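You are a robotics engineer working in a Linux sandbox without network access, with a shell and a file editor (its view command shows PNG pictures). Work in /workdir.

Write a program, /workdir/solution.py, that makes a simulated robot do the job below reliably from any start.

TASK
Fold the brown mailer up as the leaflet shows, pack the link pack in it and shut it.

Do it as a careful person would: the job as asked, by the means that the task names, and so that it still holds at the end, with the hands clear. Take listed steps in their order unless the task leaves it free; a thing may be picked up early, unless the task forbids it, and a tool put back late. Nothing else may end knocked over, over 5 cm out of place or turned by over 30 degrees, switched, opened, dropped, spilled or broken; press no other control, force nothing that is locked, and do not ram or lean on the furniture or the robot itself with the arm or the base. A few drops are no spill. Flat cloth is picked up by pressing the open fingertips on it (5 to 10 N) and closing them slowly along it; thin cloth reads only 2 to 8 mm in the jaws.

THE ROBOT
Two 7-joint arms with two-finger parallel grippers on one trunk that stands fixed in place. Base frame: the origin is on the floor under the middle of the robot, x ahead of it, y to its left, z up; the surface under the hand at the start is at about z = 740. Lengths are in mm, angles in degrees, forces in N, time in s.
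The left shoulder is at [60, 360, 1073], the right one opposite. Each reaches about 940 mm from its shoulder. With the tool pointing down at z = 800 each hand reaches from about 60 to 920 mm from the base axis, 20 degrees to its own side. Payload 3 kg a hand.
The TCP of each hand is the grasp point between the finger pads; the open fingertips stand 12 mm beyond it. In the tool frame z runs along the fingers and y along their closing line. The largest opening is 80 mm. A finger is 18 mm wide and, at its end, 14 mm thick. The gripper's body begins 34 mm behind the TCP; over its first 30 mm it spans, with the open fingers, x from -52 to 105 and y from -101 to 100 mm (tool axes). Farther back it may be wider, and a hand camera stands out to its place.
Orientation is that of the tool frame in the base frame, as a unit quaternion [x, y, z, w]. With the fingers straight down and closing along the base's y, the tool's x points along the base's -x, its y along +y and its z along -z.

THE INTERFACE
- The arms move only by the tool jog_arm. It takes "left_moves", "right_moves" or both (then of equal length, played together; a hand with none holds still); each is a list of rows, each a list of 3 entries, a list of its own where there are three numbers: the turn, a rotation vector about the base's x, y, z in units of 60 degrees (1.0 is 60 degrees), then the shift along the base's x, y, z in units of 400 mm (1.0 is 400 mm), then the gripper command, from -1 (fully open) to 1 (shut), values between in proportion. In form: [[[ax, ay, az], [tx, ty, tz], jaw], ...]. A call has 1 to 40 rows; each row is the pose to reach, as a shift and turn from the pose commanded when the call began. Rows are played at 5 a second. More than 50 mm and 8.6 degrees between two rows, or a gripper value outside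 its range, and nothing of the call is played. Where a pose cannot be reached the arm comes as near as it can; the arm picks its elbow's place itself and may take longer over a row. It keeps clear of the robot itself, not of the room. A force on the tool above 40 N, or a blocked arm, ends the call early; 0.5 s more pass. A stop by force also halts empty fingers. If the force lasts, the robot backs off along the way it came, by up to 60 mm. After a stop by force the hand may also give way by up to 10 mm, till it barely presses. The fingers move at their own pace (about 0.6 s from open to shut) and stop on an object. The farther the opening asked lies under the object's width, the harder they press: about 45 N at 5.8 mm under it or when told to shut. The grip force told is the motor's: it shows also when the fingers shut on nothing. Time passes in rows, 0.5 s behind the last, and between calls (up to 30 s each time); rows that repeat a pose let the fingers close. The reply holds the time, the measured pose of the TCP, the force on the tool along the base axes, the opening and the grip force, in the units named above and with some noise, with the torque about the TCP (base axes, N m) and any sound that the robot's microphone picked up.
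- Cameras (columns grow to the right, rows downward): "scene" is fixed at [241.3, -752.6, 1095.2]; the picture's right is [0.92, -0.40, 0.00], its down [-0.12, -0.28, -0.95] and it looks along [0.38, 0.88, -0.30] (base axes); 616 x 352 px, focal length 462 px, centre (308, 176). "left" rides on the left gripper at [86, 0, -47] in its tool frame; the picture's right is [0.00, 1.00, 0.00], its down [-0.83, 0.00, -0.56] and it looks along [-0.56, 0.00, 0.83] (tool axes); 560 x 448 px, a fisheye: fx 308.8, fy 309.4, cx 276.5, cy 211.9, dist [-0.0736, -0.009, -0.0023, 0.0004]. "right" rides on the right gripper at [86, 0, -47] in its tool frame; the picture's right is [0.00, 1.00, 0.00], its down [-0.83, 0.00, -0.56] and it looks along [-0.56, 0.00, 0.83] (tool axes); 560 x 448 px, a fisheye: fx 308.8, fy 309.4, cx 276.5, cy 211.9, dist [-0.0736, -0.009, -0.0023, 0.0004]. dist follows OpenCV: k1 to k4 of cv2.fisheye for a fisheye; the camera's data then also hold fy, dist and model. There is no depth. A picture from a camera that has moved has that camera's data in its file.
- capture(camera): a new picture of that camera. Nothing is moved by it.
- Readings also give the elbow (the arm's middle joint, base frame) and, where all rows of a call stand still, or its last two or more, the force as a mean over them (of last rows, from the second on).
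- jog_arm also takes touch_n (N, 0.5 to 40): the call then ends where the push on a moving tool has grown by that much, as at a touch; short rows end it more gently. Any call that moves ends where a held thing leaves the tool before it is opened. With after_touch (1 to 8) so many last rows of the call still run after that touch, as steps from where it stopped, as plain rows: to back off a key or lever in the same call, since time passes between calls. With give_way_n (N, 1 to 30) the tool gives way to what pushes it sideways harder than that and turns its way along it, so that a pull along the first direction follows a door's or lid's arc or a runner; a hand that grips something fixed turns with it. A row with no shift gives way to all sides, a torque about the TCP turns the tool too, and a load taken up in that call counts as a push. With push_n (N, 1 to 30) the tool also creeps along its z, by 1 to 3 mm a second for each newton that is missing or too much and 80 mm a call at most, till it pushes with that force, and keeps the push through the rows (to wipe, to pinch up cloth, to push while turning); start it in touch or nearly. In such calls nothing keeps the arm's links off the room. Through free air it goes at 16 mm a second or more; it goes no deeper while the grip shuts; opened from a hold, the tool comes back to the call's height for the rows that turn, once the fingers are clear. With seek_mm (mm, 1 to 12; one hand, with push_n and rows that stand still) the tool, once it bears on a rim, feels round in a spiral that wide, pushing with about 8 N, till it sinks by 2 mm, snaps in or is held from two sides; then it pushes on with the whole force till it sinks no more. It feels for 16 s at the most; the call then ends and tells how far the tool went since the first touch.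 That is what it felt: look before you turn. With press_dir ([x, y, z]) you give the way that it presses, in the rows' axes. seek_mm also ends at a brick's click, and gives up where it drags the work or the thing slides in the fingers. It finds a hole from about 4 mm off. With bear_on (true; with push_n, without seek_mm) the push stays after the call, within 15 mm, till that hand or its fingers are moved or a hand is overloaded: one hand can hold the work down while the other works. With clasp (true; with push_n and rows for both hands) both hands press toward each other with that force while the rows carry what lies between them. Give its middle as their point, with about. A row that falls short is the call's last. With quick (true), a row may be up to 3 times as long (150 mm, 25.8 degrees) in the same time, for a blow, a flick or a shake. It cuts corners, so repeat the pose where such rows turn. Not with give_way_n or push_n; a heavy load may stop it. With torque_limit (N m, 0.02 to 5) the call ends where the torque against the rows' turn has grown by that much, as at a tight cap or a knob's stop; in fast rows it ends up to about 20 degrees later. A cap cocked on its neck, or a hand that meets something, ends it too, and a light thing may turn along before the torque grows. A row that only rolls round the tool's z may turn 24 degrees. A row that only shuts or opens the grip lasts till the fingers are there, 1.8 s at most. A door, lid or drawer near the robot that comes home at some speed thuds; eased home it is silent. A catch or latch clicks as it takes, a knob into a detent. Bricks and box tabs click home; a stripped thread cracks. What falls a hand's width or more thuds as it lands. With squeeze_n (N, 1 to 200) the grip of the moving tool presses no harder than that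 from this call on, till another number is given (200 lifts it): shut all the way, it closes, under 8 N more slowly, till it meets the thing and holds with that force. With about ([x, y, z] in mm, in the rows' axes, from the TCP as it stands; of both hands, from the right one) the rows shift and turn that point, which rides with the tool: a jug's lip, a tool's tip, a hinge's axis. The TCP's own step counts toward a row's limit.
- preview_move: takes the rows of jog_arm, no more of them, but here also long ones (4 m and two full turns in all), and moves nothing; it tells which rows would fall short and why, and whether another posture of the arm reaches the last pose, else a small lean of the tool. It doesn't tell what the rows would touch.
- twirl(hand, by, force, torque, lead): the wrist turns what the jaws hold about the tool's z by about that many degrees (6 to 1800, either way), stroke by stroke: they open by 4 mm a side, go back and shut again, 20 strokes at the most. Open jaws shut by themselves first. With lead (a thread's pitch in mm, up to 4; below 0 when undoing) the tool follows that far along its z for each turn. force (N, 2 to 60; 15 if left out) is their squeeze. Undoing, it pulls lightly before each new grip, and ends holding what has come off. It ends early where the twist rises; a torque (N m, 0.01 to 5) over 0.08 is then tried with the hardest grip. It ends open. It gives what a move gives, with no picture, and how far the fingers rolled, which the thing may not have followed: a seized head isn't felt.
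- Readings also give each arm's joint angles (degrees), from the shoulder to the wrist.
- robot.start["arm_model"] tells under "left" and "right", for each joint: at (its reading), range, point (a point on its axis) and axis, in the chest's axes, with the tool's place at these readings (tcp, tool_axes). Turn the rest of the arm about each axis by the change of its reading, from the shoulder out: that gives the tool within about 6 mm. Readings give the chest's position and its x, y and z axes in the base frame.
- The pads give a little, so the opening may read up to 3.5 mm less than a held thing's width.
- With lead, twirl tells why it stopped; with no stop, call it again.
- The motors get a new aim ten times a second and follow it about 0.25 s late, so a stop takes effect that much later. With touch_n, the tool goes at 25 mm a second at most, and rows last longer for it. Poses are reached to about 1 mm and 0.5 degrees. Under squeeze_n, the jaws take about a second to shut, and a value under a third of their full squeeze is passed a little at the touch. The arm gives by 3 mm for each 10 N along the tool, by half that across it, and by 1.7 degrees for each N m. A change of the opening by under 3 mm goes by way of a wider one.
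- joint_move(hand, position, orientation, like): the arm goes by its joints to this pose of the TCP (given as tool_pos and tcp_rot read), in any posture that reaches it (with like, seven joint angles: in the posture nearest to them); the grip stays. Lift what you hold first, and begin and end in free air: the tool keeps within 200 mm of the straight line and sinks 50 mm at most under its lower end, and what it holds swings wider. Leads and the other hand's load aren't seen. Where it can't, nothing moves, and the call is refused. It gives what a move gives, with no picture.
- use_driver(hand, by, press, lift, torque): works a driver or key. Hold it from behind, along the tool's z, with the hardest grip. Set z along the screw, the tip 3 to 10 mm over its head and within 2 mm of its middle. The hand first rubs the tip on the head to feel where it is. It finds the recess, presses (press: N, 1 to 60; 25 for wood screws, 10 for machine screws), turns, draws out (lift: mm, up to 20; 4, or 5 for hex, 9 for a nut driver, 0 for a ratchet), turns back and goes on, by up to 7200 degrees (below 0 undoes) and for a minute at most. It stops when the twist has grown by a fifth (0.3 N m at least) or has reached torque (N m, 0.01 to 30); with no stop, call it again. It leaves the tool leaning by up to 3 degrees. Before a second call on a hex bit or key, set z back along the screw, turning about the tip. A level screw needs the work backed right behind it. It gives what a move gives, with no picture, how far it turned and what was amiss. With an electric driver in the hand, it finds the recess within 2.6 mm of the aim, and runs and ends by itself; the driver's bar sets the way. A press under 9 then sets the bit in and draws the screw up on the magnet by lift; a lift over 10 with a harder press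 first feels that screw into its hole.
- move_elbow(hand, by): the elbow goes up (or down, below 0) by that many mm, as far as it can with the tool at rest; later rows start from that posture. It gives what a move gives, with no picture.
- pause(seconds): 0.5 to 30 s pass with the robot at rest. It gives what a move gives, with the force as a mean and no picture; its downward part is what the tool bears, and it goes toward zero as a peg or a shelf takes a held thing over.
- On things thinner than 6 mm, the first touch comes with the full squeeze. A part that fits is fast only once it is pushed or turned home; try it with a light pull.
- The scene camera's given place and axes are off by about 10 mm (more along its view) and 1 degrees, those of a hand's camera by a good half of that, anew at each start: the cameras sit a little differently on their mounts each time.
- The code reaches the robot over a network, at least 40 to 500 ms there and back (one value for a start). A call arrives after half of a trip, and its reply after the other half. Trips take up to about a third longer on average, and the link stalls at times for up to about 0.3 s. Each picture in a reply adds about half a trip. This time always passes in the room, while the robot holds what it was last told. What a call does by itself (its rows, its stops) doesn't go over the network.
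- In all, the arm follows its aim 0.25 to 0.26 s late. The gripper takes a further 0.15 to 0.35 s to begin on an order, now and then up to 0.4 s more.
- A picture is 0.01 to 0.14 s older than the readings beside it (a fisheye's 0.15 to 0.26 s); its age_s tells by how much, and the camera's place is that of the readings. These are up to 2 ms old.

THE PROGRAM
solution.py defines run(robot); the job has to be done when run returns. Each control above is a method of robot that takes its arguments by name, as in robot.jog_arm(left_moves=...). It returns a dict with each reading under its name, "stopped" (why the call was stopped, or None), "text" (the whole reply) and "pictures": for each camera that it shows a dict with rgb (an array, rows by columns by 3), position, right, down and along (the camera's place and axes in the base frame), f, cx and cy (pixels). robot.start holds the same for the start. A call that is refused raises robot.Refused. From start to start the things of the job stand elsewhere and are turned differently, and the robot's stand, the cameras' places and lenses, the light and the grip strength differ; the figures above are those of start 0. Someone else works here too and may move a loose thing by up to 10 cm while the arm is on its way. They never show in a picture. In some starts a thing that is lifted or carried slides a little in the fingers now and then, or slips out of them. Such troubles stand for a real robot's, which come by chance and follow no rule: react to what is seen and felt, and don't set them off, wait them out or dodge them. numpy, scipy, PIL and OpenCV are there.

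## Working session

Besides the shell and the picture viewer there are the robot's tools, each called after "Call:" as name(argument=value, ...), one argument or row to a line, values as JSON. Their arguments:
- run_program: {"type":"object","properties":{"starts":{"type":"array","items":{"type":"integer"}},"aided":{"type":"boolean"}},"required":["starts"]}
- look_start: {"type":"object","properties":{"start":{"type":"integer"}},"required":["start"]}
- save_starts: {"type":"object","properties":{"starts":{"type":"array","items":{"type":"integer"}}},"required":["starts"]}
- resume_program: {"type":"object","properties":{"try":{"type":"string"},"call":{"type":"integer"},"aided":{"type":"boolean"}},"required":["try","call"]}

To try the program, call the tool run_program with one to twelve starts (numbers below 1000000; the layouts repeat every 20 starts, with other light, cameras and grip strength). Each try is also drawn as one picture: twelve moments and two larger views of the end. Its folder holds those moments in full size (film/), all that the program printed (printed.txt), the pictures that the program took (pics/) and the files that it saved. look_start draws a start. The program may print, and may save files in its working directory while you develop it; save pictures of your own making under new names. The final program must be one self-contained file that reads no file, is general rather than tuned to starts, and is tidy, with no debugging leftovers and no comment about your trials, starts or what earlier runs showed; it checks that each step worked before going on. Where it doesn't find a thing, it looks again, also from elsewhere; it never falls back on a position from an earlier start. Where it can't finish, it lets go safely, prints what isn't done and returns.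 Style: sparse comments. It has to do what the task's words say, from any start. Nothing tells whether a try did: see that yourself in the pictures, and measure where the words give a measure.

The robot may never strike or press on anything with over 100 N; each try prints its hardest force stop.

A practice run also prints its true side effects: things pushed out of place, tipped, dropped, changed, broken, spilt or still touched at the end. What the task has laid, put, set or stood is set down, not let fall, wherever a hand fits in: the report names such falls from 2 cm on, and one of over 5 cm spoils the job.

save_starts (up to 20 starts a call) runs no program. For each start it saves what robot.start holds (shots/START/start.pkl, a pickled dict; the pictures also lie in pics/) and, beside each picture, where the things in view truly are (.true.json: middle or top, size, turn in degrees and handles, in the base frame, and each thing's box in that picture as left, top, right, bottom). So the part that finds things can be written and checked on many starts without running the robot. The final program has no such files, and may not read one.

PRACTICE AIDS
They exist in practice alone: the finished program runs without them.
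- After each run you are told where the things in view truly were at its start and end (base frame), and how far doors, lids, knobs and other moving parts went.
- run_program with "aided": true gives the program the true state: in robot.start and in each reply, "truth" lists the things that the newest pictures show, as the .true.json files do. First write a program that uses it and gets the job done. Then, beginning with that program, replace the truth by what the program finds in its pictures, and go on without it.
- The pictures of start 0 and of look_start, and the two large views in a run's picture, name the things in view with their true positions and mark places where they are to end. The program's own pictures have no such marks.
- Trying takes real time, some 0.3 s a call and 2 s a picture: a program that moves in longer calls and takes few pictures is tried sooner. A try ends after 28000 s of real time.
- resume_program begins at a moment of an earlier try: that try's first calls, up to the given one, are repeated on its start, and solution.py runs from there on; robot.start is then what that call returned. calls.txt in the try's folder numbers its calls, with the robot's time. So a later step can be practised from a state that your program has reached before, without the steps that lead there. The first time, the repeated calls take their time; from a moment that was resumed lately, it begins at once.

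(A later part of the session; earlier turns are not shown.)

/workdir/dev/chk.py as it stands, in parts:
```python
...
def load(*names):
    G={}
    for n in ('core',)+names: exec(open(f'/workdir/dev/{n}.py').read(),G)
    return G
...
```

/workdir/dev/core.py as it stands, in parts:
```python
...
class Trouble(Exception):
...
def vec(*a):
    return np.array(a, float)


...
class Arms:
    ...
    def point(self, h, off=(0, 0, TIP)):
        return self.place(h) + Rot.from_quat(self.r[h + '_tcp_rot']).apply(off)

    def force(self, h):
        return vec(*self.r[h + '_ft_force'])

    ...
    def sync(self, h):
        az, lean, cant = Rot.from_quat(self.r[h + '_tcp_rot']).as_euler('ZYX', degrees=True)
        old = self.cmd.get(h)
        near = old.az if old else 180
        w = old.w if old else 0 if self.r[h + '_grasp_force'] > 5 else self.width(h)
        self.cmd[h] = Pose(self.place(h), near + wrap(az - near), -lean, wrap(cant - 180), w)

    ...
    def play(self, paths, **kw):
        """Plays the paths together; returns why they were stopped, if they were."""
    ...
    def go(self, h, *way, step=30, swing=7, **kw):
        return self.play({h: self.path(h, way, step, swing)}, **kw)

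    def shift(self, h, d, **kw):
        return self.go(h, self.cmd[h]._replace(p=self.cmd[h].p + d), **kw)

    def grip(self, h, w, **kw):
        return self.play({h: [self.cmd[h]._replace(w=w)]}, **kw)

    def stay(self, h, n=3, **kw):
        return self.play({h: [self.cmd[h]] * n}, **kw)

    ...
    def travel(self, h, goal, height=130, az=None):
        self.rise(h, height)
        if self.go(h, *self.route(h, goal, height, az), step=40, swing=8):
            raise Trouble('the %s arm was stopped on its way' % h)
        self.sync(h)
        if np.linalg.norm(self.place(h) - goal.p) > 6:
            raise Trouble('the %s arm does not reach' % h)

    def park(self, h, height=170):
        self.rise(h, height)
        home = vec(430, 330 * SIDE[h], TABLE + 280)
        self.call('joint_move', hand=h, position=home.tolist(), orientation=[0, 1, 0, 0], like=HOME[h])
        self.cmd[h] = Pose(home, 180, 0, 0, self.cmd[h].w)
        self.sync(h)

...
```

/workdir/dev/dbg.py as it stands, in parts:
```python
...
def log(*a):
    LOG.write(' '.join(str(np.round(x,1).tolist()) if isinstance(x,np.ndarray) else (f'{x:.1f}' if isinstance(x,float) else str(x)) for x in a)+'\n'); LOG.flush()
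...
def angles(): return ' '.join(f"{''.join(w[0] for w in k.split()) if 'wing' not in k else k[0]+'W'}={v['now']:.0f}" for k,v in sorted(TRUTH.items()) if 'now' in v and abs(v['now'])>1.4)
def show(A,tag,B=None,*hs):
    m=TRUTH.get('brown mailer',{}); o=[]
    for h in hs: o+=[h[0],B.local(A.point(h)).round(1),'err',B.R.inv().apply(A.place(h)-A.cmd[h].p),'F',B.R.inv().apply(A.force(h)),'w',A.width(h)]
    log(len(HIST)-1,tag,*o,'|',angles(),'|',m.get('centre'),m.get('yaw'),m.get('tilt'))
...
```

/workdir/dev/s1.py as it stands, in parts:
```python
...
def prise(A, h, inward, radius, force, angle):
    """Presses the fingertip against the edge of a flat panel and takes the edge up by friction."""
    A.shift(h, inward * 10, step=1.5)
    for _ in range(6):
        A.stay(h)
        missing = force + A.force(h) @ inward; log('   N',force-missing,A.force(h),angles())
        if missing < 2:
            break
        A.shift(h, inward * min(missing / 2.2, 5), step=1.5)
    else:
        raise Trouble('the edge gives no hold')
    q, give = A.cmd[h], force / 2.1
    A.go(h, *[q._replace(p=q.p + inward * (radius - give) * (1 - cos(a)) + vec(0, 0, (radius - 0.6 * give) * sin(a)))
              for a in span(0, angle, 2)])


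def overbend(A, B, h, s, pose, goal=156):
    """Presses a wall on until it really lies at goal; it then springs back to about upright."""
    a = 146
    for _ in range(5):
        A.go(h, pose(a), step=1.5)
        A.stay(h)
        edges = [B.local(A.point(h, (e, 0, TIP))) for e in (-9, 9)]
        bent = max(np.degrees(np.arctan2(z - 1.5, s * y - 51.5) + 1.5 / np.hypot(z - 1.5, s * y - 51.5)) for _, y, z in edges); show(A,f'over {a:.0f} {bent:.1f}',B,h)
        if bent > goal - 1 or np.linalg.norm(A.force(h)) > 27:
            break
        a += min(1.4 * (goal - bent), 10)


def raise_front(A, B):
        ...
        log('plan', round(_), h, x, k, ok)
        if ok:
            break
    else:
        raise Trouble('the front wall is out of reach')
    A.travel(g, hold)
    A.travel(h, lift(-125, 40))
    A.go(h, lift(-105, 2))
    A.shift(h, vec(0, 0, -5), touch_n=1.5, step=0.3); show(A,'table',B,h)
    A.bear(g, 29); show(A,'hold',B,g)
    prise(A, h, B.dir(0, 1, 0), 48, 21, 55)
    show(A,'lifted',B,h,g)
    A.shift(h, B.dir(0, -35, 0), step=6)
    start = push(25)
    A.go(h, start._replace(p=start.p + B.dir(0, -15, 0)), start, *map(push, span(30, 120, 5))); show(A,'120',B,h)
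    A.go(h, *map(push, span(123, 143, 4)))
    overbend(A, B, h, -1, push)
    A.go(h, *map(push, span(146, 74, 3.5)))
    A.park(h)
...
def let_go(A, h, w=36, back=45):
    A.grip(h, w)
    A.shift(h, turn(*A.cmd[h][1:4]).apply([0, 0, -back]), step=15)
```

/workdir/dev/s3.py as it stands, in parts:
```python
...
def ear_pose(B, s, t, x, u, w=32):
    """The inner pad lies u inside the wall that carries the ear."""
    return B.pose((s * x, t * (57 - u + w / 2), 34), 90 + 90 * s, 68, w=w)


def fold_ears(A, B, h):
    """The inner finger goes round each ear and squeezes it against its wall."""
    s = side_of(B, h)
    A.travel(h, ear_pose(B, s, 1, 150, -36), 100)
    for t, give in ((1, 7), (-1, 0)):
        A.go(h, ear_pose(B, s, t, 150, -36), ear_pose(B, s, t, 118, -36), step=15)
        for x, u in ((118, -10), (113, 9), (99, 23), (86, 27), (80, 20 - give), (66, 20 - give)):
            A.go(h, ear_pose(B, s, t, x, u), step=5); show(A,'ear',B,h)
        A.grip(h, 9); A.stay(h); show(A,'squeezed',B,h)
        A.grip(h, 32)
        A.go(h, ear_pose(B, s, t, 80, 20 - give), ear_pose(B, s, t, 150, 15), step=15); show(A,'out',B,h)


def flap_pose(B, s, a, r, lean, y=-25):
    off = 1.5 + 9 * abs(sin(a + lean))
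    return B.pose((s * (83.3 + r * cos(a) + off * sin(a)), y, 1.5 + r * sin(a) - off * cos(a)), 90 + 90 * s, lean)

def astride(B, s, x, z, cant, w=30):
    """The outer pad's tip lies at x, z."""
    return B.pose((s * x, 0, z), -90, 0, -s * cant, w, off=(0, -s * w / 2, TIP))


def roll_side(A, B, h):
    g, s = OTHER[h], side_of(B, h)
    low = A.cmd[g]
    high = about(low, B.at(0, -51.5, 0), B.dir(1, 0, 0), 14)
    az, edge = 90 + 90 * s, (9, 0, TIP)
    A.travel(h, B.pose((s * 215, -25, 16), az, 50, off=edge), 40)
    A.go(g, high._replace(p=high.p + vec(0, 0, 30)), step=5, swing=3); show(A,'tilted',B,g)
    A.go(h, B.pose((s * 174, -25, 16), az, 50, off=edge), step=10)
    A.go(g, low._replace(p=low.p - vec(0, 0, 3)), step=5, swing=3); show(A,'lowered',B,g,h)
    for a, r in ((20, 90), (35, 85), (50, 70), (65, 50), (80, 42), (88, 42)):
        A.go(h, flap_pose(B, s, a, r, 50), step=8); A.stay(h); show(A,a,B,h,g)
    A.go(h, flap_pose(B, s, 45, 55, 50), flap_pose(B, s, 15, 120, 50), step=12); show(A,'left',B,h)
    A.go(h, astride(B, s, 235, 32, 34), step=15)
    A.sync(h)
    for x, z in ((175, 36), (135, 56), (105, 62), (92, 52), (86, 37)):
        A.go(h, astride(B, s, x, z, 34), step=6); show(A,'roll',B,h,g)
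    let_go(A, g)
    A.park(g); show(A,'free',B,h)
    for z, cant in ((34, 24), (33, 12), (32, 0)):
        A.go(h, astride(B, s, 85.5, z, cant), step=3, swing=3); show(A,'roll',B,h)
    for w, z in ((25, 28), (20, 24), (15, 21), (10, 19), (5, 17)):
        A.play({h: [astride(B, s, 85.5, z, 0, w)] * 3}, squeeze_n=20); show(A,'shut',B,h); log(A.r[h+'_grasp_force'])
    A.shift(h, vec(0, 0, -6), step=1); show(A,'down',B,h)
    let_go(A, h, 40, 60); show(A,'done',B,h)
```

```bash
cd /workdir; python3 - <<'E'
s=open('dev/s1.py').read()
s=s.replace("goal=156","goal=155.5").replace("    a = 146\n    for _ in range(5):","    a = 154\n    for _ in range(6):").replace("a += min(1.4 * (goal - bent), 10)","a += min(0.9 * (goal - bent), 5)")
open('dev/s1.py','w').write(s)
s=open('dev/s3.py').read()
s=s.replace("A.travel(h, ear_pose(B, s, 1, 150, -36), 100)","A.travel(h, ear_pose(B, s, 1, 150, -50), 100)")
s=s.replace("A.go(h, ear_pose(B, s, t, 150, -36), ear_pose(B, s, t, 118, -36), step=15)","A.go(h, ear_pose(B, s, t, 150, -50), ear_pose(B, s, t, 114, -50), step=15)")
s=s.replace("""ear_pose(B, s, t, 150, 15), step=15); show(A,'out',B,h)
""","""ear_pose(B, s, t, 150, 15), step=15); show(A,'out',B,h)
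    A.go(h, ear_pose(B, s, 1, 160, -70), ear_pose(B, s, 1, 72, -70), step=20)
    A.go(h, ear_pose(B, s, 1, 72, -9), step=6); show(A,'upright',B,h)
    A.go(h, ear_pose(B, s, 1, 72, -20), step=2); show(A,'upright',B,h)
    A.go(h, ear_pose(B, s, 1, 100, -40), ear_pose(B, s, 1, 170, -40), step=20); show(A,'upright',B,h)
""")
i=s.index("    A.go(h, astride(B, s, 235")
s=s[:i]+"""    A.go(h, astride(B, s, 235, 32, 34), step=15)
    A.sync(h)
    for x, z in ((202, 31), (182, 39), (164, 53), (136, 63), (105, 62), (92, 52), (86, 37)):
        A.go(h, astride(B, s, x, z, 34), step=6); show(A,'roll',B,h,g)
    let_go(A, g)
    A.park(g); show(A,'free',B,h)
    for z, cant in ((34, 24), (33, 12), (32, 0)):
        A.go(h, astride(B, s, 85.5, z, cant), step=3, swing=3); show(A,'roll',B,h)
    for w, z in ((25, 28), (20, 24), (15, 19), (10.5, 14)):
        A.play({h: [astride(B, s, 85, z, 0, w)] * 3}, squeeze_n=20); show(A,'shut',B,h); log(A.r[h+'_grasp_force'])
    for _ in range(10):
        A.shift(h, vec(0, 0, -1.5), step=0.5); show(A,'down',B,h)
        if A.force(h)[2]>25: break
    A.grip(h,5); A.stay(h); show(A,'shut',B,h)
    let_go(A, h, 40, 60); show(A,'done',B,h)
"""
open('dev/s3.py','w').write(s)
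E
./mk core dbg s1 s2 s3 e19
```

```text
(no output)
```

Call:
run_program(
  starts=[16],
  aided=true,
)

```text
start 16: the program crashed; ended at 37 s after 21 calls; force stops 2, the hardest at 40 N; side effects: mailer is still touched; mailer front is still touched; picture: runs/039_start16/film.png
truly, at the start (base frame, mm): brown mailer middle [464.0, -106.0, 741.0], turned -148.0 degrees; link pack middle [446.0, 184.0, 755.0], turned -1.0 degrees; brown mailer inside top [466.0, -109.0, 743.0], turned -148.0 degrees; brown mailer right lid wing middle [468.0, -281.0, 741.0], turned to 0.0 degrees (shut 90.0, open 0.0); brown mailer tuck flap middle [580.0, -293.0, 741.0], turned to -0.0 degrees (shut 90.0, open 0.0); brown mailer lid middle [543.0, -233.0, 741.0], turned to -0.0 degrees (shut 90.0, open 0.0); brown mailer right back ear middle [416.0, -222.0, 741.0], turned to 0.0 degrees (shut 90.0, open 0.0); brown mailer back wall middle [504.0, -170.0, 741.0], turned to -0.0 degrees (shut 90.0, open 0.0); brown mailer left lid wing middle [619.0, -187.0, 741.0], turned to 0.0 degrees (shut 90.0, open 0.0); brown mailer right outer wall middle [373.0, -162.0, 741.0], turned to -0.0 degrees (shut 90.0, open 0.0); brown mailer right wall top middle [350.0, -177.0, 741.0], turned to -0.0 degrees (shut 90.0, open 0.0); brown mailer left back ear middle [590.0, -115.0, 741.0], turned to 0.0 degrees (shut 90.0, open 0.0); brown mailer right inner wall middle [327.0, -191.0, 741.0], turned to 0.0 degrees (shut 90.0, open 0.0); brown mailer left front ear middle [512.0, 11.0, 741.0], turned to -0.0 degrees (shut 90.0, open 0.0); brown mailer left outer wall middle [556.0, -49.0, 741.0], turned to -0.0 degrees (shut 90.0, open 0.0); brown mailer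 right front ear middle [339.0, -96.0, 741.0], turned to -0.0 degrees (shut 90.0, open 0.0)
truly, at the end (base frame, mm): brown mailer middle [475.0, -123.0, 742.0], turned -149.0 degrees; link pack middle [446.0, 184.0, 755.0], turned -1.0 degrees; brown mailer inside top [477.0, -126.0, 743.0], turned -149.0 degrees; brown mailer front wall middle [437.0, -58.0, 742.0], turned to -0.0 degrees (shut 90.0, open 0.0); brown mailer back wall middle [513.0, -188.0, 741.0], turned to 0.0 degrees (shut 90.0, open 0.0); brown mailer right outer wall middle [382.0, -178.0, 742.0], turned to 0.0 degrees (shut 90.0, open 0.0); brown mailer left front ear middle [525.0, -7.0, 742.0], turned to 0.0 degrees (shut 90.0, open 0.0); brown mailer right back ear middle [425.0, -239.0, 742.0], turned to 0.0 degrees (shut 90.0, open 0.0); brown mailer right wall top middle [359.0, -191.0, 742.0], turned to -0.0 degrees (shut 90.0, open 0.0); brown mailer right front ear middle [349.0, -111.0, 742.0], turned to 0.0 degrees (shut 90.0, open 0.0); brown mailer left outer wall middle [568.0, -68.0, 742.0], turned to 0.0 degrees (shut 90.0, open 0.0); brown mailer right inner wall middle [336.0, -205.0, 742.0], turned to -0.0 degrees (shut 90.0, open 0.0); brown mailer left back ear middle [601.0, -135.0, 742.0], turned to 0.0 degrees (shut 90.0, open 0.0); brown mailer lid middle [551.0, -252.0, 742.0], turned to 0.0 degrees (shut 90.0, open 0.0); brown mailer left wall top middle [591.0, -54.0, 742.0], turned to -0.0 degrees (shut 90.0, open 0.0); brown mailer right lid wing middle [475.0, -298.0, 742.0], turned to 0.0 degrees (shut 90.0, open 0.0)
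truly, parts that move: brown mailer right lid wing turns from 90 (shut) to 0 (open) degrees: 0 at the start, 0 to 0 on the way, 0 at the end; brown mailer tuck flap turns from 90 (shut) to 0 (open) degrees: -0 at the start, -0 to -0 on the way, -0 at the end; brown mailer lid turns from 90 (shut) to 0 (open) degrees: -0 at the start, -0 to -0 on the way, 0 at the end; brown mailer right back ear turns from 90 (shut) to 0 (open) degrees: 0 at the start, 0 to 0 on the way, 0 at the end; brown mailer back wall turns from 90 (shut) to 0 (open) degrees: -0 at the start, -0 to -0 on the way, 0 at the end; brown mailer left lid wing turns from 90 (shut) to 0 (open) degrees: 0 at the start, 0 to 0 on the way, 0 at the end; brown mailer right outer wall turns from 90 (shut) to 0 (open) degrees: -0 at the start, -0 to 0.1 on the way, 0 at the end; brown mailer right wall top turns from 90 (shut) to 0 (open) degrees: -0 at the start, -0 to -0 on the way, -0 at the end
Traceback (most recent call last):
  File "solution.py", line 460, in run
    raise_front(A,B); A.robot.capture(camera='scene'); B=true_frame()
    ~~~~~~~~~~~^^^^^
  File "solution.py", line 316, in raise_front
    prise(A, h, B.dir(0, 1, 0), 48, 21, 55)
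    ~~~~~^^^^^^^^^^^^^^^^^^^^^^^^^^^^^^^^^^
  File "solution.py", line 273, in prise
    raise Trouble('the edge gives no hold')
<run_path>.Trouble: the edge gives no hold
```

```bash
cd /workdir; cat > lq <<'E'
#!/bin/bash
# lq [from-regex]: compact log of the last run
./lg | sed -E 's/err \[[^]]*\] //g; s/(l[fb]e|tf|l)=-?[0-9] //g; s/(\] F \[[^]]*\] w [0-9.]+) [lr] \[.*w [0-9.]+ \|/\1 |/; s/\.0([],])/\1/g; s/, /,/g' | grep -v '^   N' | sed -n "/${1:-.}/,\$p" | cut -c1-200
E
chmod +x lq; ./lq | grep -vE '^[0-9]+ ([1-4u]|hold|tilted|lowered|[2-8][058]) '; ./clr - 15
```

```text
plan -39 left -25 -1 True
6 table l [-25.8,-114.3,0.1] F [-0.2,0.7,-0.2] w 0.0 |  | [464,-106,741] -148.0 0
  STOP 13 stopped in row 2 (left hand): the force on the tool passed its limit at 40 N (the readings are from after the stop); the commanded
  STOP 15 stopped in row 4 (left hand): the force on the tool passed its limit at 40 N (the readings are from after the stop); the commanded
```

```bash
cd /workdir; ./lg | cut -c1-200; python3 - <<'E'
import pickle,json,numpy as np
H=pickle.load(open('/workdir/runs/039_start16/hist.pkl','rb'))
for i in range(4,18):
    r=H[i]; T={t['name']:t for t in r.get('truth',[])}
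    print(i,r['tag'],round(r['time'],1),r['left_tool_pos'],r['left_ft_force'],r['left_grip_width'],r['right_tool_pos'],r['right_ft_force'],T.get('brown mailer',{}).get('centre'),(r.get('stopped') or '')[:60])
E
```

```text
plan -39 left -25 -1 True
6 table l [-25.8, -114.3, 0.1] err [0.0, 0.0, 0.0] F [-0.2, 0.7, -0.2] w 0.0 |  | [464.0, -106.0, 741.0] -148.0 0
8 hold r [25.6, 15.3, 8.7] err [0.0, 0.0, 0.0] F [7.2, -4.7, 31.1] w 79.9 |  | [464.0, -106.0, 741.0] -148.0 0
   N 10.1 [-5.8, 8.3, 3.6] 
   N 17.5 [-8.2, 15.5, 6.5] 
  STOP 13 stopped in row 2 (left hand): the force on the tool passed its limit at 40 N (the readings are from after the stop); the commanded
   N 0.7 [-1.0, 0.2, 1.0] 
  STOP 15 stopped in row 4 (left hand): the force on the tool passed its limit at 40 N (the readings are from after the stop); the commanded
   N -0.2 [-0.2, -0.4, 0.7] 
   N -0.1 [-0.3, -0.3, 0.5] 
   N 0.1 [-0.1, 0.0, -0.5] 
4 jog_arm 8.2 [413.9, 20.1, 789.8] [-0.4, -0.3, -0.2] 0.0 [455.0, -140.2, 763.7] [0.1, -0.6, -0.7] [464.0, -106.0, 741.0] 
5 jog_arm 9.3 [425.5, 4.1, 756.8] [0.2, -0.5, 0.0] 0.0 [454.8, -140.2, 763.7] [0.2, 0.3, 0.3] [464.0, -106.0, 741.0] 
6 jog_arm 14.0 [425.4, 4.4, 752.4] [0.5, -0.5, -0.2] 0.0 [454.9, -140.2, 763.6] [0.7, 0.0, -0.2] [464.0, -106.0, 741.0] stopped in row 17 (left hand): the force on the tool changed
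7 jog_arm 15.8 [425.4, 4.5, 752.4] [0.0, -0.7, 1.5] 0.0 [454.7, -139.5, 758.3] [-0.5, 0.6, 0.5] [464.0, -106.0, 741.0] stopped in row 5 (right hand): the force on the tool changed
8 jog_arm 17.5 [425.0, 4.5, 752.6] [-0.3, -0.3, -0.3] 0.0 [454.8, -139.5, 757.8] [-8.6, 0.2, 31.1] [464.0, -106.0, 741.0] 
9 jog_arm 19.6 [428.5, -0.9, 752.6] [-5.5, 8.6, 3.3] 0.0 [454.8, -139.5, 757.8] [-7.0, 0.5, 28.2] [464.0, -106.0, 741.0] 
10 jog_arm 21.0 [428.6, -1.0, 752.6] [-5.8, 8.3, 3.6] 0.0 [454.9, -139.6, 757.8] [-6.7, 0.3, 27.9] [464.0, -106.0, 741.0] 
11 jog_arm 22.6 [429.7, -1.5, 752.4] [-10.3, 17.3, 8.2] 0.0 [455.5, -140.2, 758.0] [-6.2, -0.8, 27.4] [465.0, -106.0, 741.0] 
12 jog_arm 23.9 [430.2, -1.7, 752.4] [-8.2, 15.5, 6.5] 0.0 [455.7, -140.4, 758.0] [-5.2, -2.0, 28.1] [465.0, -107.0, 741.0] 
13 jog_arm 25.5 [431.9, -2.6, 752.9] [0.2, -0.3, -0.9] 0.0 [457.2, -141.7, 757.9] [-0.1, -0.5, 2.4] [467.0, -108.0, 741.0] stopped in row 2 (left hand): the force on the tool passed i
14 jog_arm 26.9 [431.9, -2.6, 752.7] [-1.0, 0.2, 1.0] 0.0 [457.2, -141.7, 757.9] [0.5, 0.1, 3.1] [467.0, -108.0, 741.0] 
15 jog_arm 28.5 [434.1, -4.9, 752.6] [-0.3, 0.9, 1.0] 0.0 [457.1, -142.0, 758.0] [0.1, 0.9, 0.3] [468.0, -110.0, 742.0] stopped in row 4 (left hand): the force on the tool passed i
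16 jog_arm 29.9 [434.1, -4.9, 752.6] [-0.2, -0.4, 0.7] 0.0 [457.3, -141.9, 758.0] [0.5, 0.9, -0.3] [468.0, -110.0, 742.0] 
17 jog_arm 31.4 [437.0, -8.0, 752.9] [0.3, 0.8, 0.2] 0.0 [457.3, -141.9, 758.0] [-0.8, -0.2, 0.2] [470.0, -114.0, 742.0] 
```

```bash
cd /workdir; head -12 runs/038_start16/log.txt | cut -c1-260; head -14 runs/026_start0/log.txt | cut -c1-260
```

```text
plan -39 left -25 -1 True
6 table l [-25.2, -114.3, 0.0] err [0.0, 0.0, 0.0] F [0.2, -1.0, 0.4] w 0.0 |  | [464.0, -106.0, 741.0] -148.0 0
8 hold r [26.0, 15.5, 8.4] err [0.0, 0.0, 0.0] F [7.4, -2.1, 28.7] w 79.9 |  | [464.0, -106.0, 741.0] -148.0 0
   N 9.1 [-5.1, 7.5, 2.7] 
   N 20.0 [-8.9, 18.0, 7.2] 
13 lifted l [-26.1, -88.6, 37.3] err [-1.0, -5.4, 2.9] F [0.1, -14.5, 11.8] w 0.0 r [25.1, 18.0, 8.6] err [-0.8, 2.5, 0.2] F [8.3, 0.0, 30.0] w 79.9 | fw=49 | [467.0, -108.0, 741.0] -149.0 0
15 120 l [-24.7, -44.4, 33.2] err [0.3, -1.6, 2.0] F [0.8, -3.7, 1.6] w 0.0 | fw=112 | [467.0, -108.0, 741.0] -149.0 0
18 over 146 140.8 l [-24.7, -30.4, 24.4] err [0.3, -0.3, 4.0] F [2.5, -2.5, 5.9] w 0.0 | fw=137 lfe=-5 rfe=-5 | [467.0, -108.0, 741.0] -149.0 0
20 over 156 150.2 l [-24.7, -26.3, 19.4] err [0.3, -3.8, 3.1] F [2.4, -10.7, 8.6] w 0.0 | fw=147 lfe=-28 rfe=-28 | [467.0, -108.0, 741.0] -149.0 0
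22 over 164 160.2 l [-25.5, -13.7, 16.8] err [-0.5, -1.8, 2.1] F [-0.2, -7.4, 5.0] w 0.0 | fw=158 lfe=-70 rfe=-70 | [467.0, -108.0, 741.0] -149.0 0
27 front done | fw=91 lfe=-35 rfe=-35 | [467.0, -108.0, 742.0] -149.0 0
31 pinch l [0.3, -53.1, 22.1] err [0.3, -0.5, 0.1] F [-0.6, -1.7, 0.4] w 2.7 | fw=87 lfe=-35 rfe=-35 | [467.0, -107.0, 742.0] -149.0 0
plan -8 left 25 -1 True
9 table l [24.4, -114.1, 0.2] err [0.0, 0.0, 0.0] F [-0.3, 0.5, 0.3] w 0.0 |  | [512.0, -82.0, 741.0] 119.0 0
11 hold r [-24.3, 15.5, 8.6] err [0.0, 0.0, 0.0] F [0.4, 3.1, 29.5] w 80.0 |  | [512.0, -82.0, 741.0] 119.0 0
   N 9.4 [9.5, 2.2, 0.3] 
   N 15.5 [13.8, 7.1, -0.3] fw=2
   N 20.5 [18.2, 9.5, 0.8] fw=2
18 lifted l [25.2, -86.8, 39.8] err [0.8, -6.3, 5.2] F [2.5, -11.1, 9.0] w 0.0 r [-24.4, 16.6, 8.4] err [-0.2, 1.1, -0.2] F [-1.9, 6.5, 28.9] w 80.0 | fw=53 | [510.0, -82.0, 741.0] 120.0 0
20 120 l [24.5, -44.0, 31.5] err [-0.5, -0.2, 2.1] F [-1.8, -3.2, 3.2] w 0.0 | fw=115 | [510.0, -82.0, 741.0] 120.0 0
22 over l [24.3, -30.8, 21.7] err [-0.7, -1.0, 5.6] F [1.2, -1.9, 10.0] w 0.0 | fw=141 lfe=-14 rfe=-14 | [510.0, -82.0, 741.0] 120.0 0
28 front done | fw=77 | [510.0, -82.0, 742.0] 120.0 0
31 pinch r [-40.4, -54.1, 22.4] err [-0.3, 0.2, 1.1] F [-0.2, 0.1, 3.2] w 2.4 | fw=82 | [510.0, -82.0, 742.0] 120.0 0
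32 carried r [-40.8, -54.4, 22.1] err [-0.7, -0.1, 0.8] F [0.1, 1.3, 4.2] w 2.4 | fw=82 | [511.0, -90.0, 742.0] 180.0 0
37 end | fw=77 | [511.0, -90.0, 742.0] 180.0 0
```

```bash
cd /workdir; python3 - <<'E'
s=open('dev/s1.py').read()
i=s.index("    A.shift(h, inward * 10, step=1.5)"); j=s.index("    q, give = A.cmd[h]")
s=s[:i]+"""    step = inward * 8
    for _ in range(7):
        A.shift(h, step, step=1.2)
        A.stay(h)
        push, sink = -A.force(h) @ inward, A.force(h)[2]; log('   N',push,A.force(h),A.point(h)[2],angles())
        if push > force - 2:
            break
        more = min(force - push, 7)
        step = inward * more / 2.2 + vec(0, 0, np.clip(0.3 * (sink + 1) if push > 3 else 0, -1.5, 1.5))
    else:
        raise Trouble('the edge gives no hold')
"""+s[j:]
s=s.replace("show(A,'table',B,h)\n","show(A,'table',B,h)\n    A.shift(h, vec(0, 0, 0.5))\n")
s=s.replace("48, 21, 55)","48, 19, 55)")
open('dev/s1.py','w').write(s)
E
./mk core dbg s1 s2 s3 e19
```

```text
(no output)
```

Call:
run_program(
  starts=[16],
  aided=true,
)

```text
start 16: the program ran to its end; ended at 310 s after 152 calls; force stops 0; side effects: none; picture: runs/040_start16/film.png
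truly, at the start (base frame, mm): brown mailer middle [464.0, -106.0, 741.0], turned -148.0 degrees; link pack middle [446.0, 184.0, 755.0], turned -1.0 degrees; brown mailer inside top [466.0, -109.0, 743.0], turned -148.0 degrees; brown mailer right lid wing middle [468.0, -281.0, 741.0], turned to 0.0 degrees (shut 90.0, open 0.0); brown mailer tuck flap middle [580.0, -293.0, 741.0], turned to -0.0 degrees (shut 90.0, open 0.0); brown mailer lid middle [543.0, -233.0, 741.0], turned to -0.0 degrees (shut 90.0, open 0.0); brown mailer right back ear middle [416.0, -222.0, 741.0], turned to 0.0 degrees (shut 90.0, open 0.0); brown mailer back wall middle [504.0, -170.0, 741.0], turned to -0.0 degrees (shut 90.0, open 0.0); brown mailer left lid wing middle [619.0, -187.0, 741.0], turned to 0.0 degrees (shut 90.0, open 0.0); brown mailer right outer wall middle [373.0, -162.0, 741.0], turned to -0.0 degrees (shut 90.0, open 0.0); brown mailer right wall top middle [350.0, -177.0, 741.0], turned to -0.0 degrees (shut 90.0, open 0.0); brown mailer left back ear middle [590.0, -115.0, 741.0], turned to 0.0 degrees (shut 90.0, open 0.0); brown mailer right inner wall middle [327.0, -191.0, 741.0], turned to 0.0 degrees (shut 90.0, open 0.0); brown mailer left front ear middle [512.0, 11.0, 741.0], turned to -0.0 degrees (shut 90.0, open 0.0); brown mailer left outer wall middle [556.0, -49.0, 741.0], turned to -0.0 degrees (shut 90.0, open 0.0); brown mailer right front ear middle [339.0, -96.0, 741.0], turned to -0.0 degrees (shut 90.0, open 0.0)
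truly, at the end (base frame, mm): brown mailer middle [471.0, -87.0, 741.0], turned -90.0 degrees; link pack middle [446.0, 184.0, 755.0], turned -1.0 degrees; brown mailer inside top [475.0, -87.0, 743.0], turned -90.0 degrees; brown mailer right inner wall middle [471.0, -179.0, 799.0], turned to 37.0 degrees (shut 90.0, open 0.0); brown mailer right wall top middle [471.0, -199.0, 783.0], turned to 56.3 degrees (shut 90.0, open 0.0); brown mailer right front ear middle [440.0, -170.0, 765.0], turned to 84.0 degrees (shut 90.0, open 0.0); brown mailer right outer wall middle [471.0, -185.0, 761.0], turned to 52.2 degrees (shut 90.0, open 0.0); brown mailer right lid wing middle [530.0, -176.0, 840.0], turned to 0.1 degrees (shut 90.0, open 0.0); brown mailer right back ear middle [502.0, -169.0, 766.0], turned to 84.8 degrees (shut 90.0, open 0.0); brown mailer lid middle [529.0, -87.0, 839.0], turned to -0.4 degrees (shut 90.0, open 0.0); brown mailer front wall middle [418.0, -88.0, 765.0], turned to 86.6 degrees (shut 90.0, open 0.0); brown mailer back wall middle [524.0, -87.0, 766.0], turned to 85.9 degrees (shut 90.0, open 0.0); brown mailer tuck flap middle [535.0, -87.0, 909.0], turned to 1.0 degrees (shut 90.0, open 0.0); brown mailer left lid wing middle [529.0, 2.0, 840.0], turned to 0.1 degrees (shut 90.0, open 0.0); brown mailer left front ear middle [409.0, 13.0, 764.0], turned to -21.9 degrees (shut 90.0, open 0.0); brown mailer left back ear middle [532.0, 13.0, 763.0], turned to -22.3 degrees (shut 90.0, open 0.0)
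truly, parts that move: brown mailer right lid wing turns from 90 (shut) to 0 (open) degrees: 0 at the start, 0 to 0.2 on the way, 0.1 at the end; brown mailer tuck flap turns from 90 (shut) to 0 (open) degrees: -0 at the start, -0 to 3.4 on the way, 1 at the end; brown mailer lid turns from 90 (shut) to 0 (open) degrees: -0 at the start, -0.5 to 12.8 on the way, -0.4 at the end; brown mailer right back ear turns from 90 (shut) to 0 (open) degrees: 0 at the start, -49.1 to 153.7 on the way, 84.8 at the end; brown mailer back wall turns from 90 (shut) to 0 (open) degrees: -0 at the start, -0 to 154.4 on the way, 85.9 at the end; brown mailer left lid wing turns from 90 (shut) to 0 (open) degrees: 0 at the start, 0 to 0.1 on the way, 0.1 at the end; brown mailer right outer wall turns from 90 (shut) to 0 (open) degrees: -0 at the start, -2.2 to 90.6 on the way, 52.2 at the end; brown mailer right wall top turns from 90 (shut) to 0 (open) degrees: -0 at the start, -0.3 to 98.8 on the way, 56.3 at the end
```

```bash
cd /workdir; ./lg | grep '^   N'; ./lq | grep -vE '^[0-9]+ ([1-4u]|hold|tilted|lowered|[2-8][058]) '; ./clr - 15
```

```text
   N 7.1 [-3.0, 6.5, 1.1] 740.4 
   N 11.0 [-4.6, 10.1, 2.1] 740.4 
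   N 16.4 [-7.3, 14.8, 4.1] 740.3 
   N 14.7 [-4.4, 14.6, 0.3] 740.5 
   N 16.6 [-4.0, 17.1, -0.6] 740.6 
   N 19.8 [-7.6, 18.6, -0.4] 740.5 
plan -39 left -25 -1 True
6 table l [-26.1,-114,0.2] F [1,-0.4,-0.7] w 0.0 |  | [464,-106,741] -148.0 0
22 lifted l [-26.9,-81.9,41.5] F [-1.2,-11.3,9] w 0.0 | fw=57 | [467,-109,741] -149.0 0
24 120 l [-24.4,-43.6,32.7] F [-0.3,-2.6,3.7] w 0.0 | fw=111 | [467,-109,741] -149.0 0
27 over 154 148.1 l [-24.2,-27.1,20.6] F [0.7,-7.6,7.5] w 0.0 | fw=144 lfe=-22 rfe=-22 | [467,-109,741] -149.0 0
29 over 159 156.0 l [-24.4,-22.7,16.7] F [0.3,-13.1,5] w 0.0 | fw=153 lfe=-51 rfe=-51 | [468,-109,741] -149.0 0
34 front done | fw=87 lfe=-22 rfe=-22 | [467,-109,742] -149.0 0
38 pinch l [0.8,-51.4,20.5] F [-0.9,-0.4,-0.6] w 2.4 | fw=88 lfe=-22 rfe=-22 | [468,-109,742] -149.0 0
39 carried l [1.5,-51.3,21.7] F [-0.2,1.2,-0.1] w 2.5 | fw=87 lfe=-22 rfe=-22 | [467,-91,742] -180.0 1
  ELBOW 40 right [285.6,-412.5,1306.4]
  ELBOW 41 right [285,-412.1,1303.5]
  ELBOW 42 right [285,-412.1,1303.5]
[468,-308,767]
47 free l [0.6,-53.6,66.1] F [-0.8,0.1,-1.1] w 35.5 | bw=2 fw=87 lfe=-22 rfe=-22 | [468,-92,743] -180.0 2
[469,-310,763]
64 over 154 146.8 r [-0.2,13.6,31.2] F [3.9,8.3,11.5] w 0.0 | bw=146 fw=86 lbe=-20 lfe=-22 rbe=-20 rfe=-22 | [469,-89,741] -180.0 0
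66 over 159 151.0 r [-0.3,11.9,28.9] F [4.7,8.9,14.3] w 0.0 | bw=150 fw=86 lbe=-32 lfe=-22 rbe=-32 rfe=-22 | [469,-89,741] -179.0 0
68 over 163 155.4 r [-0.2,10.4,26.2] F [4.3,8.5,13.9] w 0.0 | bw=154 fw=86 lbe=-49 lfe=-22 rbe=-49 rfe=-22 | [469,-89,741] -179.0 0
74 back done | bw=89 fw=86 lbe=-22 lfe=-22 rbe=-22 rfe=-22 | [469,-89,742] -179.0 0
78 pinch l [-47,-53.7,26.2] F [0.3,1.3,0.1] w 2.9 | bw=89 fw=87 lbe=-22 lfe=-22 rbe=-22 rfe=-22 | [470,-88,741] -179.0 0
79 carried l [-49.8,-54.2,26.3] F [0.8,0.5,0] w 2.9 | bw=86 fw=87 lbe=-22 lfe=-22 rbe=-22 rfe=-22 | [468,-86,742] -90.0 0
82 ear r [120.7,81.6,33] F [-0.3,0.6,-0.9] w 32.0 | bw=86 fw=87 lbe=-22 lfe=-22 rbe=4 rfe=-22 | [468,-87,742] -90.0 0
83 ear r [116,63.9,34.1] F [0.6,1,0.9] w 32.0 | bw=86 fw=87 lbe=-22 lfe=-22 rbe=27 rfe=-22 | [467,-87,742] -90.0 0
84 ear r [101.8,49.1,33] F [1.3,0.7,0.7] w 32.0 | bw=89 fw=87 lbe=-22 lfe=-22 rbe=55 rfe=-22 | [468,-86,742] -90.0 0
85 ear r [87.9,44.3,33.3] F [1.3,-1.1,0] w 32.2 | bw=88 fw=87 lbe=-22 lfe=-22 rbe=76 rfe=-22 | [469,-86,742] -89.0 0
86 ear r [82,59.3,32.7] F [1.6,-0.7,0.9] w 32.2 | bw=80 fw=86 lbe=-22 lfe=-22 rbe=85 rfe=-22 | [469,-86,742] -89.0 0
87 ear r [68.4,58.9,33.1] F [1.3,-0.9,-0.2] w 31.9 | bw=80 fw=86 lbe=-22 lfe=-22 rbe=125 rfe=-22 | [469,-86,742] -89.0 0
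89 squeezed r [68.4,58.7,33.4] F [-0.1,-0.6,1.4] w 9.0 | bw=78 fw=86 lbe=-22 lfe=-22 rbe=154 rfe=-22 | [469,-86,742] -89.0 0
91 out r [151.8,56.9,32.4] F [0.6,-0.5,0.9] w 31.8 | bw=78 fw=87 lbe=-22 lfe=-22 rbe=85 rfe=-22 | [468,-87,742] -90.0 0
93 ear r [119.8,-84.2,32.9] F [0.3,-0.4,0] w 31.7 | bw=78 fw=87 lbe=-22 lfe=-22 rbe=85 | [468,-87,742] -90.0 0
94 ear r [115,-65.1,32.9] F [-0,-2,1.1] w 31.6 | bw=78 fw=87 lbe=-22 lfe=-22 rbe=85 rfe=28 | [468,-86,742] -89.0 0
95 ear r [100.4,-50.1,32.8] F [0.8,0.5,0.1] w 32.1 | bw=78 fw=87 lbe=-22 lfe=-22 rbe=85 rfe=58 | [468,-86,742] -89.0 0
96 ear r [89.3,-46.7,33.6] F [0.5,-0.1,0.1] w 32.1 | bw=78 fw=87 lbe=-22 lfe=-22 rbe=85 rfe=76 | [468,-87,742] -90.0 0
97 ear r [82.8,-53.5,32.4] F [1.2,0.8,0] w 32.1 | bw=78 fw=87 lbe=-22 lfe=-22 rbe=85 rfe=88 | [468,-87,742] -90.0 0
98 ear r [68.4,-53.8,32.8] F [1,1.1,0] w 32.1 | bw=78 fw=87 lbe=-22 lfe=-22 rbe=85 rfe=129 | [468,-86,742] -90.0 0
100 squeezed r [68.3,-53.6,32.9] F [1.1,2.5,0.2] w 10.1 | bw=78 fw=87 lbe=-22 lfe=-22 rbe=85 rfe=153 | [467,-87,742] -90.0 0
102 out r [152.3,-60.2,32.3] F [-0.1,-0.9,0.6] w 32.2 | bw=78 fw=87 lbe=-22 lfe=-22 rbe=85 rfe=84 | [468,-87,742] -90.0 0
104 upright r [74.2,81.7,32.8] F [-1.1,0.6,-0.4] w 32.2 | bw=90 fw=87 lbe=-22 lfe=-22 rbe=85 rfe=84 | [467,-87,742] -90.0 0
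105 upright r [73.7,92.9,32.6] F [0.6,-0.4,0] w 32.2 | bw=89 fw=87 lbe=-22 lfe=-22 rbe=85 rfe=84 | [468,-87,742] -90.0 0
  ELBOW 106 right [325.2,-407.9,1254.7]
106 upright r [170.6,112.8,33.1] F [0.5,-0.8,0.3] w 32.2 | bw=88 fw=87 lbe=-22 lfe=-22 rbe=85 rfe=84 | [468,-87,742] -90.0 0
107 end | bw=88 fw=87 lbe=-22 lfe=-22 rbe=85 rfe=84 | [468,-87,742] -90.0 0
  ELBOW 108 right [327.8,-407.8,1255.8]
125 left r [202,-27.2,22.5] F [-0.7,-0.1,0.1] w 0.0 | bw=85 fw=87 lbe=-22 lfe=-22 rbe=89 rfe=84 row=43 | [469,-86,741] -90.0 0
127 roll r [188.7,0.4,39.5] F [0.4,1.2,0.6] w 30.1 | bw=85 fw=87 lbe=-22 lfe=-22 rbe=85 rfe=84 row=43 | [469,-86,742] -90.0 0
128 roll r [167.8,-0.2,47] F [-0.7,0.2,0.4] w 30.1 | bw=85 fw=87 lbe=-22 lfe=-22 rbe=85 rfe=84 row=47 | [469,-86,742] -90.0 0
129 roll r [151.1,-0.7,60.3] F [0.5,-1,-0.8] w 30.0 | bw=85 fw=87 lbe=-22 lfe=-22 rbe=85 rfe=85 row=59 | [469,-86,742] -89.0 0
130 roll r [123.4,-0.9,70.6] F [-0.3,0.1,-0.1] w 30.0 | bw=85 fw=87 lbe=-22 lfe=-22 rbe=87 rfe=88 riw=2 row=77 rwt=3 | [469,-86,742] -89.0 0
131 roll r [93.2,-0.1,69.9] F [2.5,0.3,-1] w 29.5 | bw=85 fw=87 lbe=-22 lfe=-22 rbe=90 rfe=90 riw=10 row=91 rwt=12 | [469,-85,742] -89.0 0
132 roll r [79.6,-0.6,61.3] F [1.2,0.4,3.8] w 29.7 | bw=85 fw=87 lbe=-22 lfe=-22 rbe=90 rfe=90 riw=13 row=90 rwt=33 | [469,-85,742] -89.0 0
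133 roll r [72.3,-0.5,46.3] F [1.8,-1,3.3] w 29.7 | bw=85 fw=87 lbe=-22 lfe=-22 rbe=90 rfe=90 riw=10 row=90 rwt=72 | [469,-85,741] -89.0 0
137 free r [72.7,-0.2,45.6] F [0.6,-1.8,2.5] w 29.8 | bw=85 fw=87 lbe=-22 lfe=-22 rbe=90 rfe=90 riw=7 row=90 rwt=77 | [469,-85,741] -89.0 0
138 roll r [71.8,-0.1,40.8] F [-0.5,0.5,2.5] w 29.7 | bw=85 fw=87 lbe=-22 lfe=-22 rbe=90 rfe=90 riw=8 row=90 rwt=94 | [469,-85,741] -89.0 0
139 roll r [70.7,0.4,38] F [-0.3,-0.5,4.9] w 29.8 | bw=86 fw=87 lbe=-22 lfe=-22 rbe=90 rfe=90 riw=17 row=90 rwt=98 | [469,-85,741] -89.0 0
140 roll r [70.3,0.8,33.3] F [-1.5,0.9,2.8] w 30.4 | bw=86 fw=87 lbe=-22 lfe=-22 rbe=90 rfe=90 riw=32 row=90 rwt=99 | [469,-85,741] -89.0 0
141 shut r [72,0.4,28.9] F [0.2,1,4.2] w 25.8 | bw=86 fw=87 lbe=-22 lfe=-22 rbe=90 rfe=90 riw=42 row=90 rwt=99 | [469,-87,741] -90.0 0
1.9
142 shut r [75,0.5,23.8] F [0.2,-0.3,1.9] w 27.4 | bw=86 fw=87 lbe=-22 lfe=-22 rbe=89 rfe=89 riw=54 row=89 rwt=92 | [470,-90,741] -90.0 0
1.1
143 shut r [75.3,0.5,23.5] F [-2.6,-1.2,11.2] w 18.5 | bw=86 fw=87 lbe=-22 lfe=-22 rbe=89 rfe=89 riw=66 row=89 rwt=94 | [471,-87,741] -90.0 0
13.6
144 shut r [75.5,0.4,23.1] F [-6.1,-4.2,20.5] w 18.4 | bw=86 fw=87 lbe=-22 lfe=-22 rbe=89 rfe=89 riw=65 row=89 rwt=95 | [471,-87,741] -90.0 0
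18.1
145 down r [75.6,0.4,23] F [-4.8,-6.5,24.9] w 18.3 | bw=86 fw=87 lbe=-22 lfe=-22 rbe=89 rfe=89 riw=65 row=89 rwt=95 | [471,-87,741] -90.0 0
146 down r [75.6,0.6,22.9] F [-4.8,-8.1,28.6] w 18.3 | bw=86 fw=87 lbe=-22 lfe=-22 rbe=89 rfe=89 riw=65 row=89 rwt=95 | [471,-87,741] -90.0 0
148 shut r [75.6,0.6,22.9] F [-4,-9,28.4] w 18.3 | bw=86 fw=87 lbe=-22 lfe=-22 rbe=89 rfe=89 riw=65 row=89 rwt=95 | [471,-87,741] -90.0 0
150 done r [79.8,-1.4,70.5] F [0.1,-0,-0.2] w 39.4 | bw=86 fw=87 lbe=-22 lfe=-22 rbe=85 rfe=84 riw=37 row=52 rwt=56 | [471,-87,741] -90.0 0
29:L:body-R:cam 10.6; 40:R:bbox-t:table 3.2; 60.5:R:body-tuck flap -25.2; 60.5:R:body-lid 2.1; 60.5:R:bbox-tuck flap -17.0; 60.5:R:bbox-lid -6.9; 60.5:R:l7-tuck flap 5.0; 61.5:R:cam-tuck flap -9.9; 61.5:R:cam-lid -5.9; 61.5:R:stalk-lid 5.2; 61.5:R:stalk-tuck flap 5.2; 90.5:R:bbox-right inner wall 0.8; 99:R:bbox-right wall top 4.1; 103.5:R:cam-right lid wing 0.5; 104:L:body-left lid wing 4.1; 104:L:body-lid 4.6; 141:R:bbox-right lid wing 4.6
```

```bash
cd /workdir; python3 - <<'E'
s=open('dev/s3.py').read()
s=s.replace("for z, cant in ((34, 24), (33, 12), (32, 0)):","for z, cant in ((34, 24), (33, 12), (30, 0), (19, 0)):")
s=s.replace("((25, 28), (20, 24), (15, 19), (10.5, 14))","((25, 19.5), (20, 20.5), (15, 21.5), (10.5, 22))")
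s=s.replace("    for _ in range(10):\n        A.shift(h, vec(0, 0, -1.5), step=0.5)","    for _ in range(10):\n        A.shift(h, vec(0, 0, -2.5), step=0.5)")
open('dev/s3.py','w').write(s)
E
./mk core dbg s1 s2 s3 e17; sed -n 106,108p runs/040_start16/calls.txt
```

```text
106 238.2 s jog_arm
107 238.4 s capture
108 239.7 s jog_arm
```

Call:
resume_program(
  try="040_start16",
  call=106,
  aided=true,
)

```text
start 16: the program ran to its end; ended at 313 s after 50 calls; force stops 0; side effects: none; picture: runs/041_start16/film.png
truly, at the start (base frame, mm): brown mailer middle [464.0, -106.0, 741.0], turned -148.0 degrees; link pack middle [446.0, 184.0, 755.0], turned -1.0 degrees; brown mailer inside top [466.0, -109.0, 743.0], turned -148.0 degrees; brown mailer right lid wing middle [468.0, -281.0, 741.0], turned to 0.0 degrees (shut 90.0, open 0.0); brown mailer tuck flap middle [580.0, -293.0, 741.0], turned to -0.0 degrees (shut 90.0, open 0.0); brown mailer lid middle [543.0, -233.0, 741.0], turned to -0.0 degrees (shut 90.0, open 0.0); brown mailer right back ear middle [416.0, -222.0, 741.0], turned to 0.0 degrees (shut 90.0, open 0.0); brown mailer back wall middle [504.0, -170.0, 741.0], turned to -0.0 degrees (shut 90.0, open 0.0); brown mailer left lid wing middle [619.0, -187.0, 741.0], turned to 0.0 degrees (shut 90.0, open 0.0); brown mailer right outer wall middle [373.0, -162.0, 741.0], turned to -0.0 degrees (shut 90.0, open 0.0); brown mailer right wall top middle [350.0, -177.0, 741.0], turned to -0.0 degrees (shut 90.0, open 0.0); brown mailer left back ear middle [590.0, -115.0, 741.0], turned to 0.0 degrees (shut 90.0, open 0.0); brown mailer right inner wall middle [327.0, -191.0, 741.0], turned to 0.0 degrees (shut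 90.0, open 0.0); brown mailer left front ear middle [512.0, 11.0, 741.0], turned to -0.0 degrees (shut 90.0, open 0.0); brown mailer left outer wall middle [556.0, -49.0, 741.0], turned to -0.0 degrees (shut 90.0, open 0.0); brown mailer right front ear middle [339.0, -96.0, 741.0], turned to -0.0 degrees (shut 90.0, open 0.0)
truly, at the end (base frame, mm): brown mailer middle [470.0, -87.0, 741.0], turned -91.0 degrees; link pack middle [446.0, 184.0, 755.0], turned -1.0 degrees; brown mailer inside top [474.0, -87.0, 743.0], turned -91.0 degrees; brown mailer right inner wall middle [469.0, -176.0, 795.0], turned to 47.1 degrees (shut 90.0, open 0.0); brown mailer right wall top middle [469.0, -199.0, 783.0], turned to 57.2 degrees (shut 90.0, open 0.0); brown mailer right front ear middle [438.0, -169.0, 765.0], turned to 83.6 degrees (shut 90.0, open 0.0); brown mailer right outer wall middle [469.0, -185.0, 761.0], turned to 52.2 degrees (shut 90.0, open 0.0); brown mailer right back ear middle [500.0, -170.0, 766.0], turned to 83.2 degrees (shut 90.0, open 0.0); brown mailer right lid wing middle [528.0, -177.0, 840.0], turned to 0.1 degrees (shut 90.0, open 0.0); brown mailer lid middle [528.0, -88.0, 839.0], turned to -0.3 degrees (shut 90.0, open 0.0); brown mailer front wall middle [417.0, -87.0, 765.0], turned to 86.4 degrees (shut 90.0, open 0.0); brown mailer back wall middle [523.0, -88.0, 766.0], turned to 85.8 degrees (shut 90.0, open 0.0); brown mailer tuck flap middle [534.0, -88.0, 909.0], turned to 1.0 degrees (shut 90.0, open 0.0); brown mailer left lid wing middle [529.0, 1.0, 840.0], turned to 0.1 degrees (shut 90.0, open 0.0); brown mailer left front ear middle [409.0, 14.0, 764.0], turned to -23.2 degrees (shut 90.0, open 0.0); brown mailer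 left back ear middle [532.0, 13.0, 763.0], turned to -22.0 degrees (shut 90.0, open 0.0)
truly, parts that move: brown mailer right lid wing turns from 90 (shut) to 0 (open) degrees: 0 at the start, 0 to 0.1 on the way, 0.1 at the end; brown mailer tuck flap turns from 90 (shut) to 0 (open) degrees: -0 at the start, -0 to 4 on the way, 1 at the end; brown mailer lid turns from 90 (shut) to 0 (open) degrees: -0 at the start, -0.5 to 14 on the way, -0.3 at the end; brown mailer right back ear turns from 90 (shut) to 0 (open) degrees: 0 at the start, -49 to 150.5 on the way, 83.2 at the end; brown mailer back wall turns from 90 (shut) to 0 (open) degrees: -0 at the start, -0 to 154.4 on the way, 85.8 at the end; brown mailer left lid wing turns from 90 (shut) to 0 (open) degrees: 0 at the start, 0 to 0.1 on the way, 0.1 at the end; brown mailer right outer wall turns from 90 (shut) to 0 (open) degrees: -0 at the start, -1.6 to 90.5 on the way, 52.2 at the end; brown mailer right wall top turns from 90 (shut) to 0 (open) degrees: -0 at the start, -2.1 to 98.6 on the way, 57.2 at the end
```

```bash
cd /workdir; ./lq free | sed -E 's/l[fb]e=-[0-9]+ //g'; ./clr - 15
```

```text
31 free r [73.3,-0.6,45.9] F [-0.2,-0.1,1.4] w 30.2 | bw=84 fw=87 rbe=90 rfe=90 riw=7 row=90 rwt=76 | [469,-85,741] -89.0 0
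32 roll r [71.6,0.1,40.6] F [-0.9,-0.9,3.7] w 30.2 | bw=84 fw=87 rbe=90 rfe=90 riw=10 row=90 rwt=92 | [469,-85,741] -89.0 0
33 roll r [71,0.4,38.2] F [-0.6,-1.5,3.5] w 30.2 | bw=85 fw=87 rbe=90 rfe=90 riw=19 row=90 rwt=96 | [469,-85,741] -89.0 0
34 roll r [70.8,0.9,31.1] F [-0.5,-1,4.7] w 30.2 | bw=86 fw=87 rbe=90 rfe=90 riw=35 row=90 rwt=98 | [469,-85,741] -89.0 0
35 roll r [70.5,0.1,20.3] F [0.9,-0.6,3.5] w 30.8 | bw=86 fw=87 rbe=90 rfe=90 riw=45 row=90 rwt=99 | [469,-87,741] -90.0 0
36 shut r [72.5,0.7,20.5] F [-1.5,-0.2,1.7] w 25.0 | bw=86 fw=87 rbe=90 rfe=90 riw=53 row=90 rwt=98 | [470,-86,741] -90.0 0
1.3
37 shut r [75.2,-0,20.6] F [0.9,-0.1,-0.2] w 21.2 | bw=86 fw=87 rbe=90 rfe=90 riw=59 row=90 rwt=98 | [470,-87,742] -90.0 0
6.8
38 shut r [77.5,0.2,23.2] F [2.2,0.1,0.8] w 18.7 | bw=86 fw=86 rbe=89 rfe=89 riw=71 row=89 rwt=90 | [470,-88,743] -90.0 1
15.2
39 shut r [79.2,-0,23] F [-1.5,-0.2,1.5] w 18.2 | bw=86 fw=86 rbe=89 rfe=89 riw=73 row=89 rwt=89 | [470,-89,743] -90.0 1
17.6
40 down r [79.9,0.1,20.8] F [-0.1,-0.4,1.8] w 18.1 | bw=86 fw=86 rbe=90 rfe=90 riw=77 row=90 rwt=86 | [470,-90,741] -90.0 0
41 down r [79.8,0.1,20.8] F [1.6,-3.1,10.7] w 18.3 | bw=86 fw=86 rbe=90 rfe=90 riw=78 row=90 rwt=85 | [470,-90,741] -90.0 0
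42 down r [79.8,0.1,20.8] F [2.3,-4.6,16.6] w 18.3 | bw=86 fw=86 rbe=90 rfe=90 riw=78 row=90 rwt=84 | [470,-90,741] -90.0 0
43 down r [79.8,0.1,20.8] F [2.6,-4.6,22.2] w 18.3 | bw=86 fw=86 rbe=90 rfe=90 riw=78 row=90 rwt=84 | [470,-90,741] -90.0 0
44 down r [79.6,0.4,19.4] F [4.4,-4.3,26.2] w 18.5 | bw=86 fw=86 rbe=90 rfe=90 riw=78 row=90 rwt=84 | [470,-90,741] -90.0 0
46 shut r [79.6,0.4,19.4] F [3.4,-4.5,25.6] w 18.5 | bw=86 fw=86 rbe=90 rfe=90 riw=78 row=90 rwt=84 | [470,-90,741] -90.0 0
48 done r [79.8,0.5,68.1] F [-0.3,0.3,-1.4] w 40.3 | bw=86 fw=86 rbe=83 rfe=84 riw=47 row=52 rwt=57 | [470,-87,741] -91.0 0
0:L:body-left lid wing 5.2; 0:L:body-lid 5.7; 4:R:bbox-t:table 4.1; 35:R:bbox-lid 5.0; 35:R:bbox-right lid wing 5.2
```

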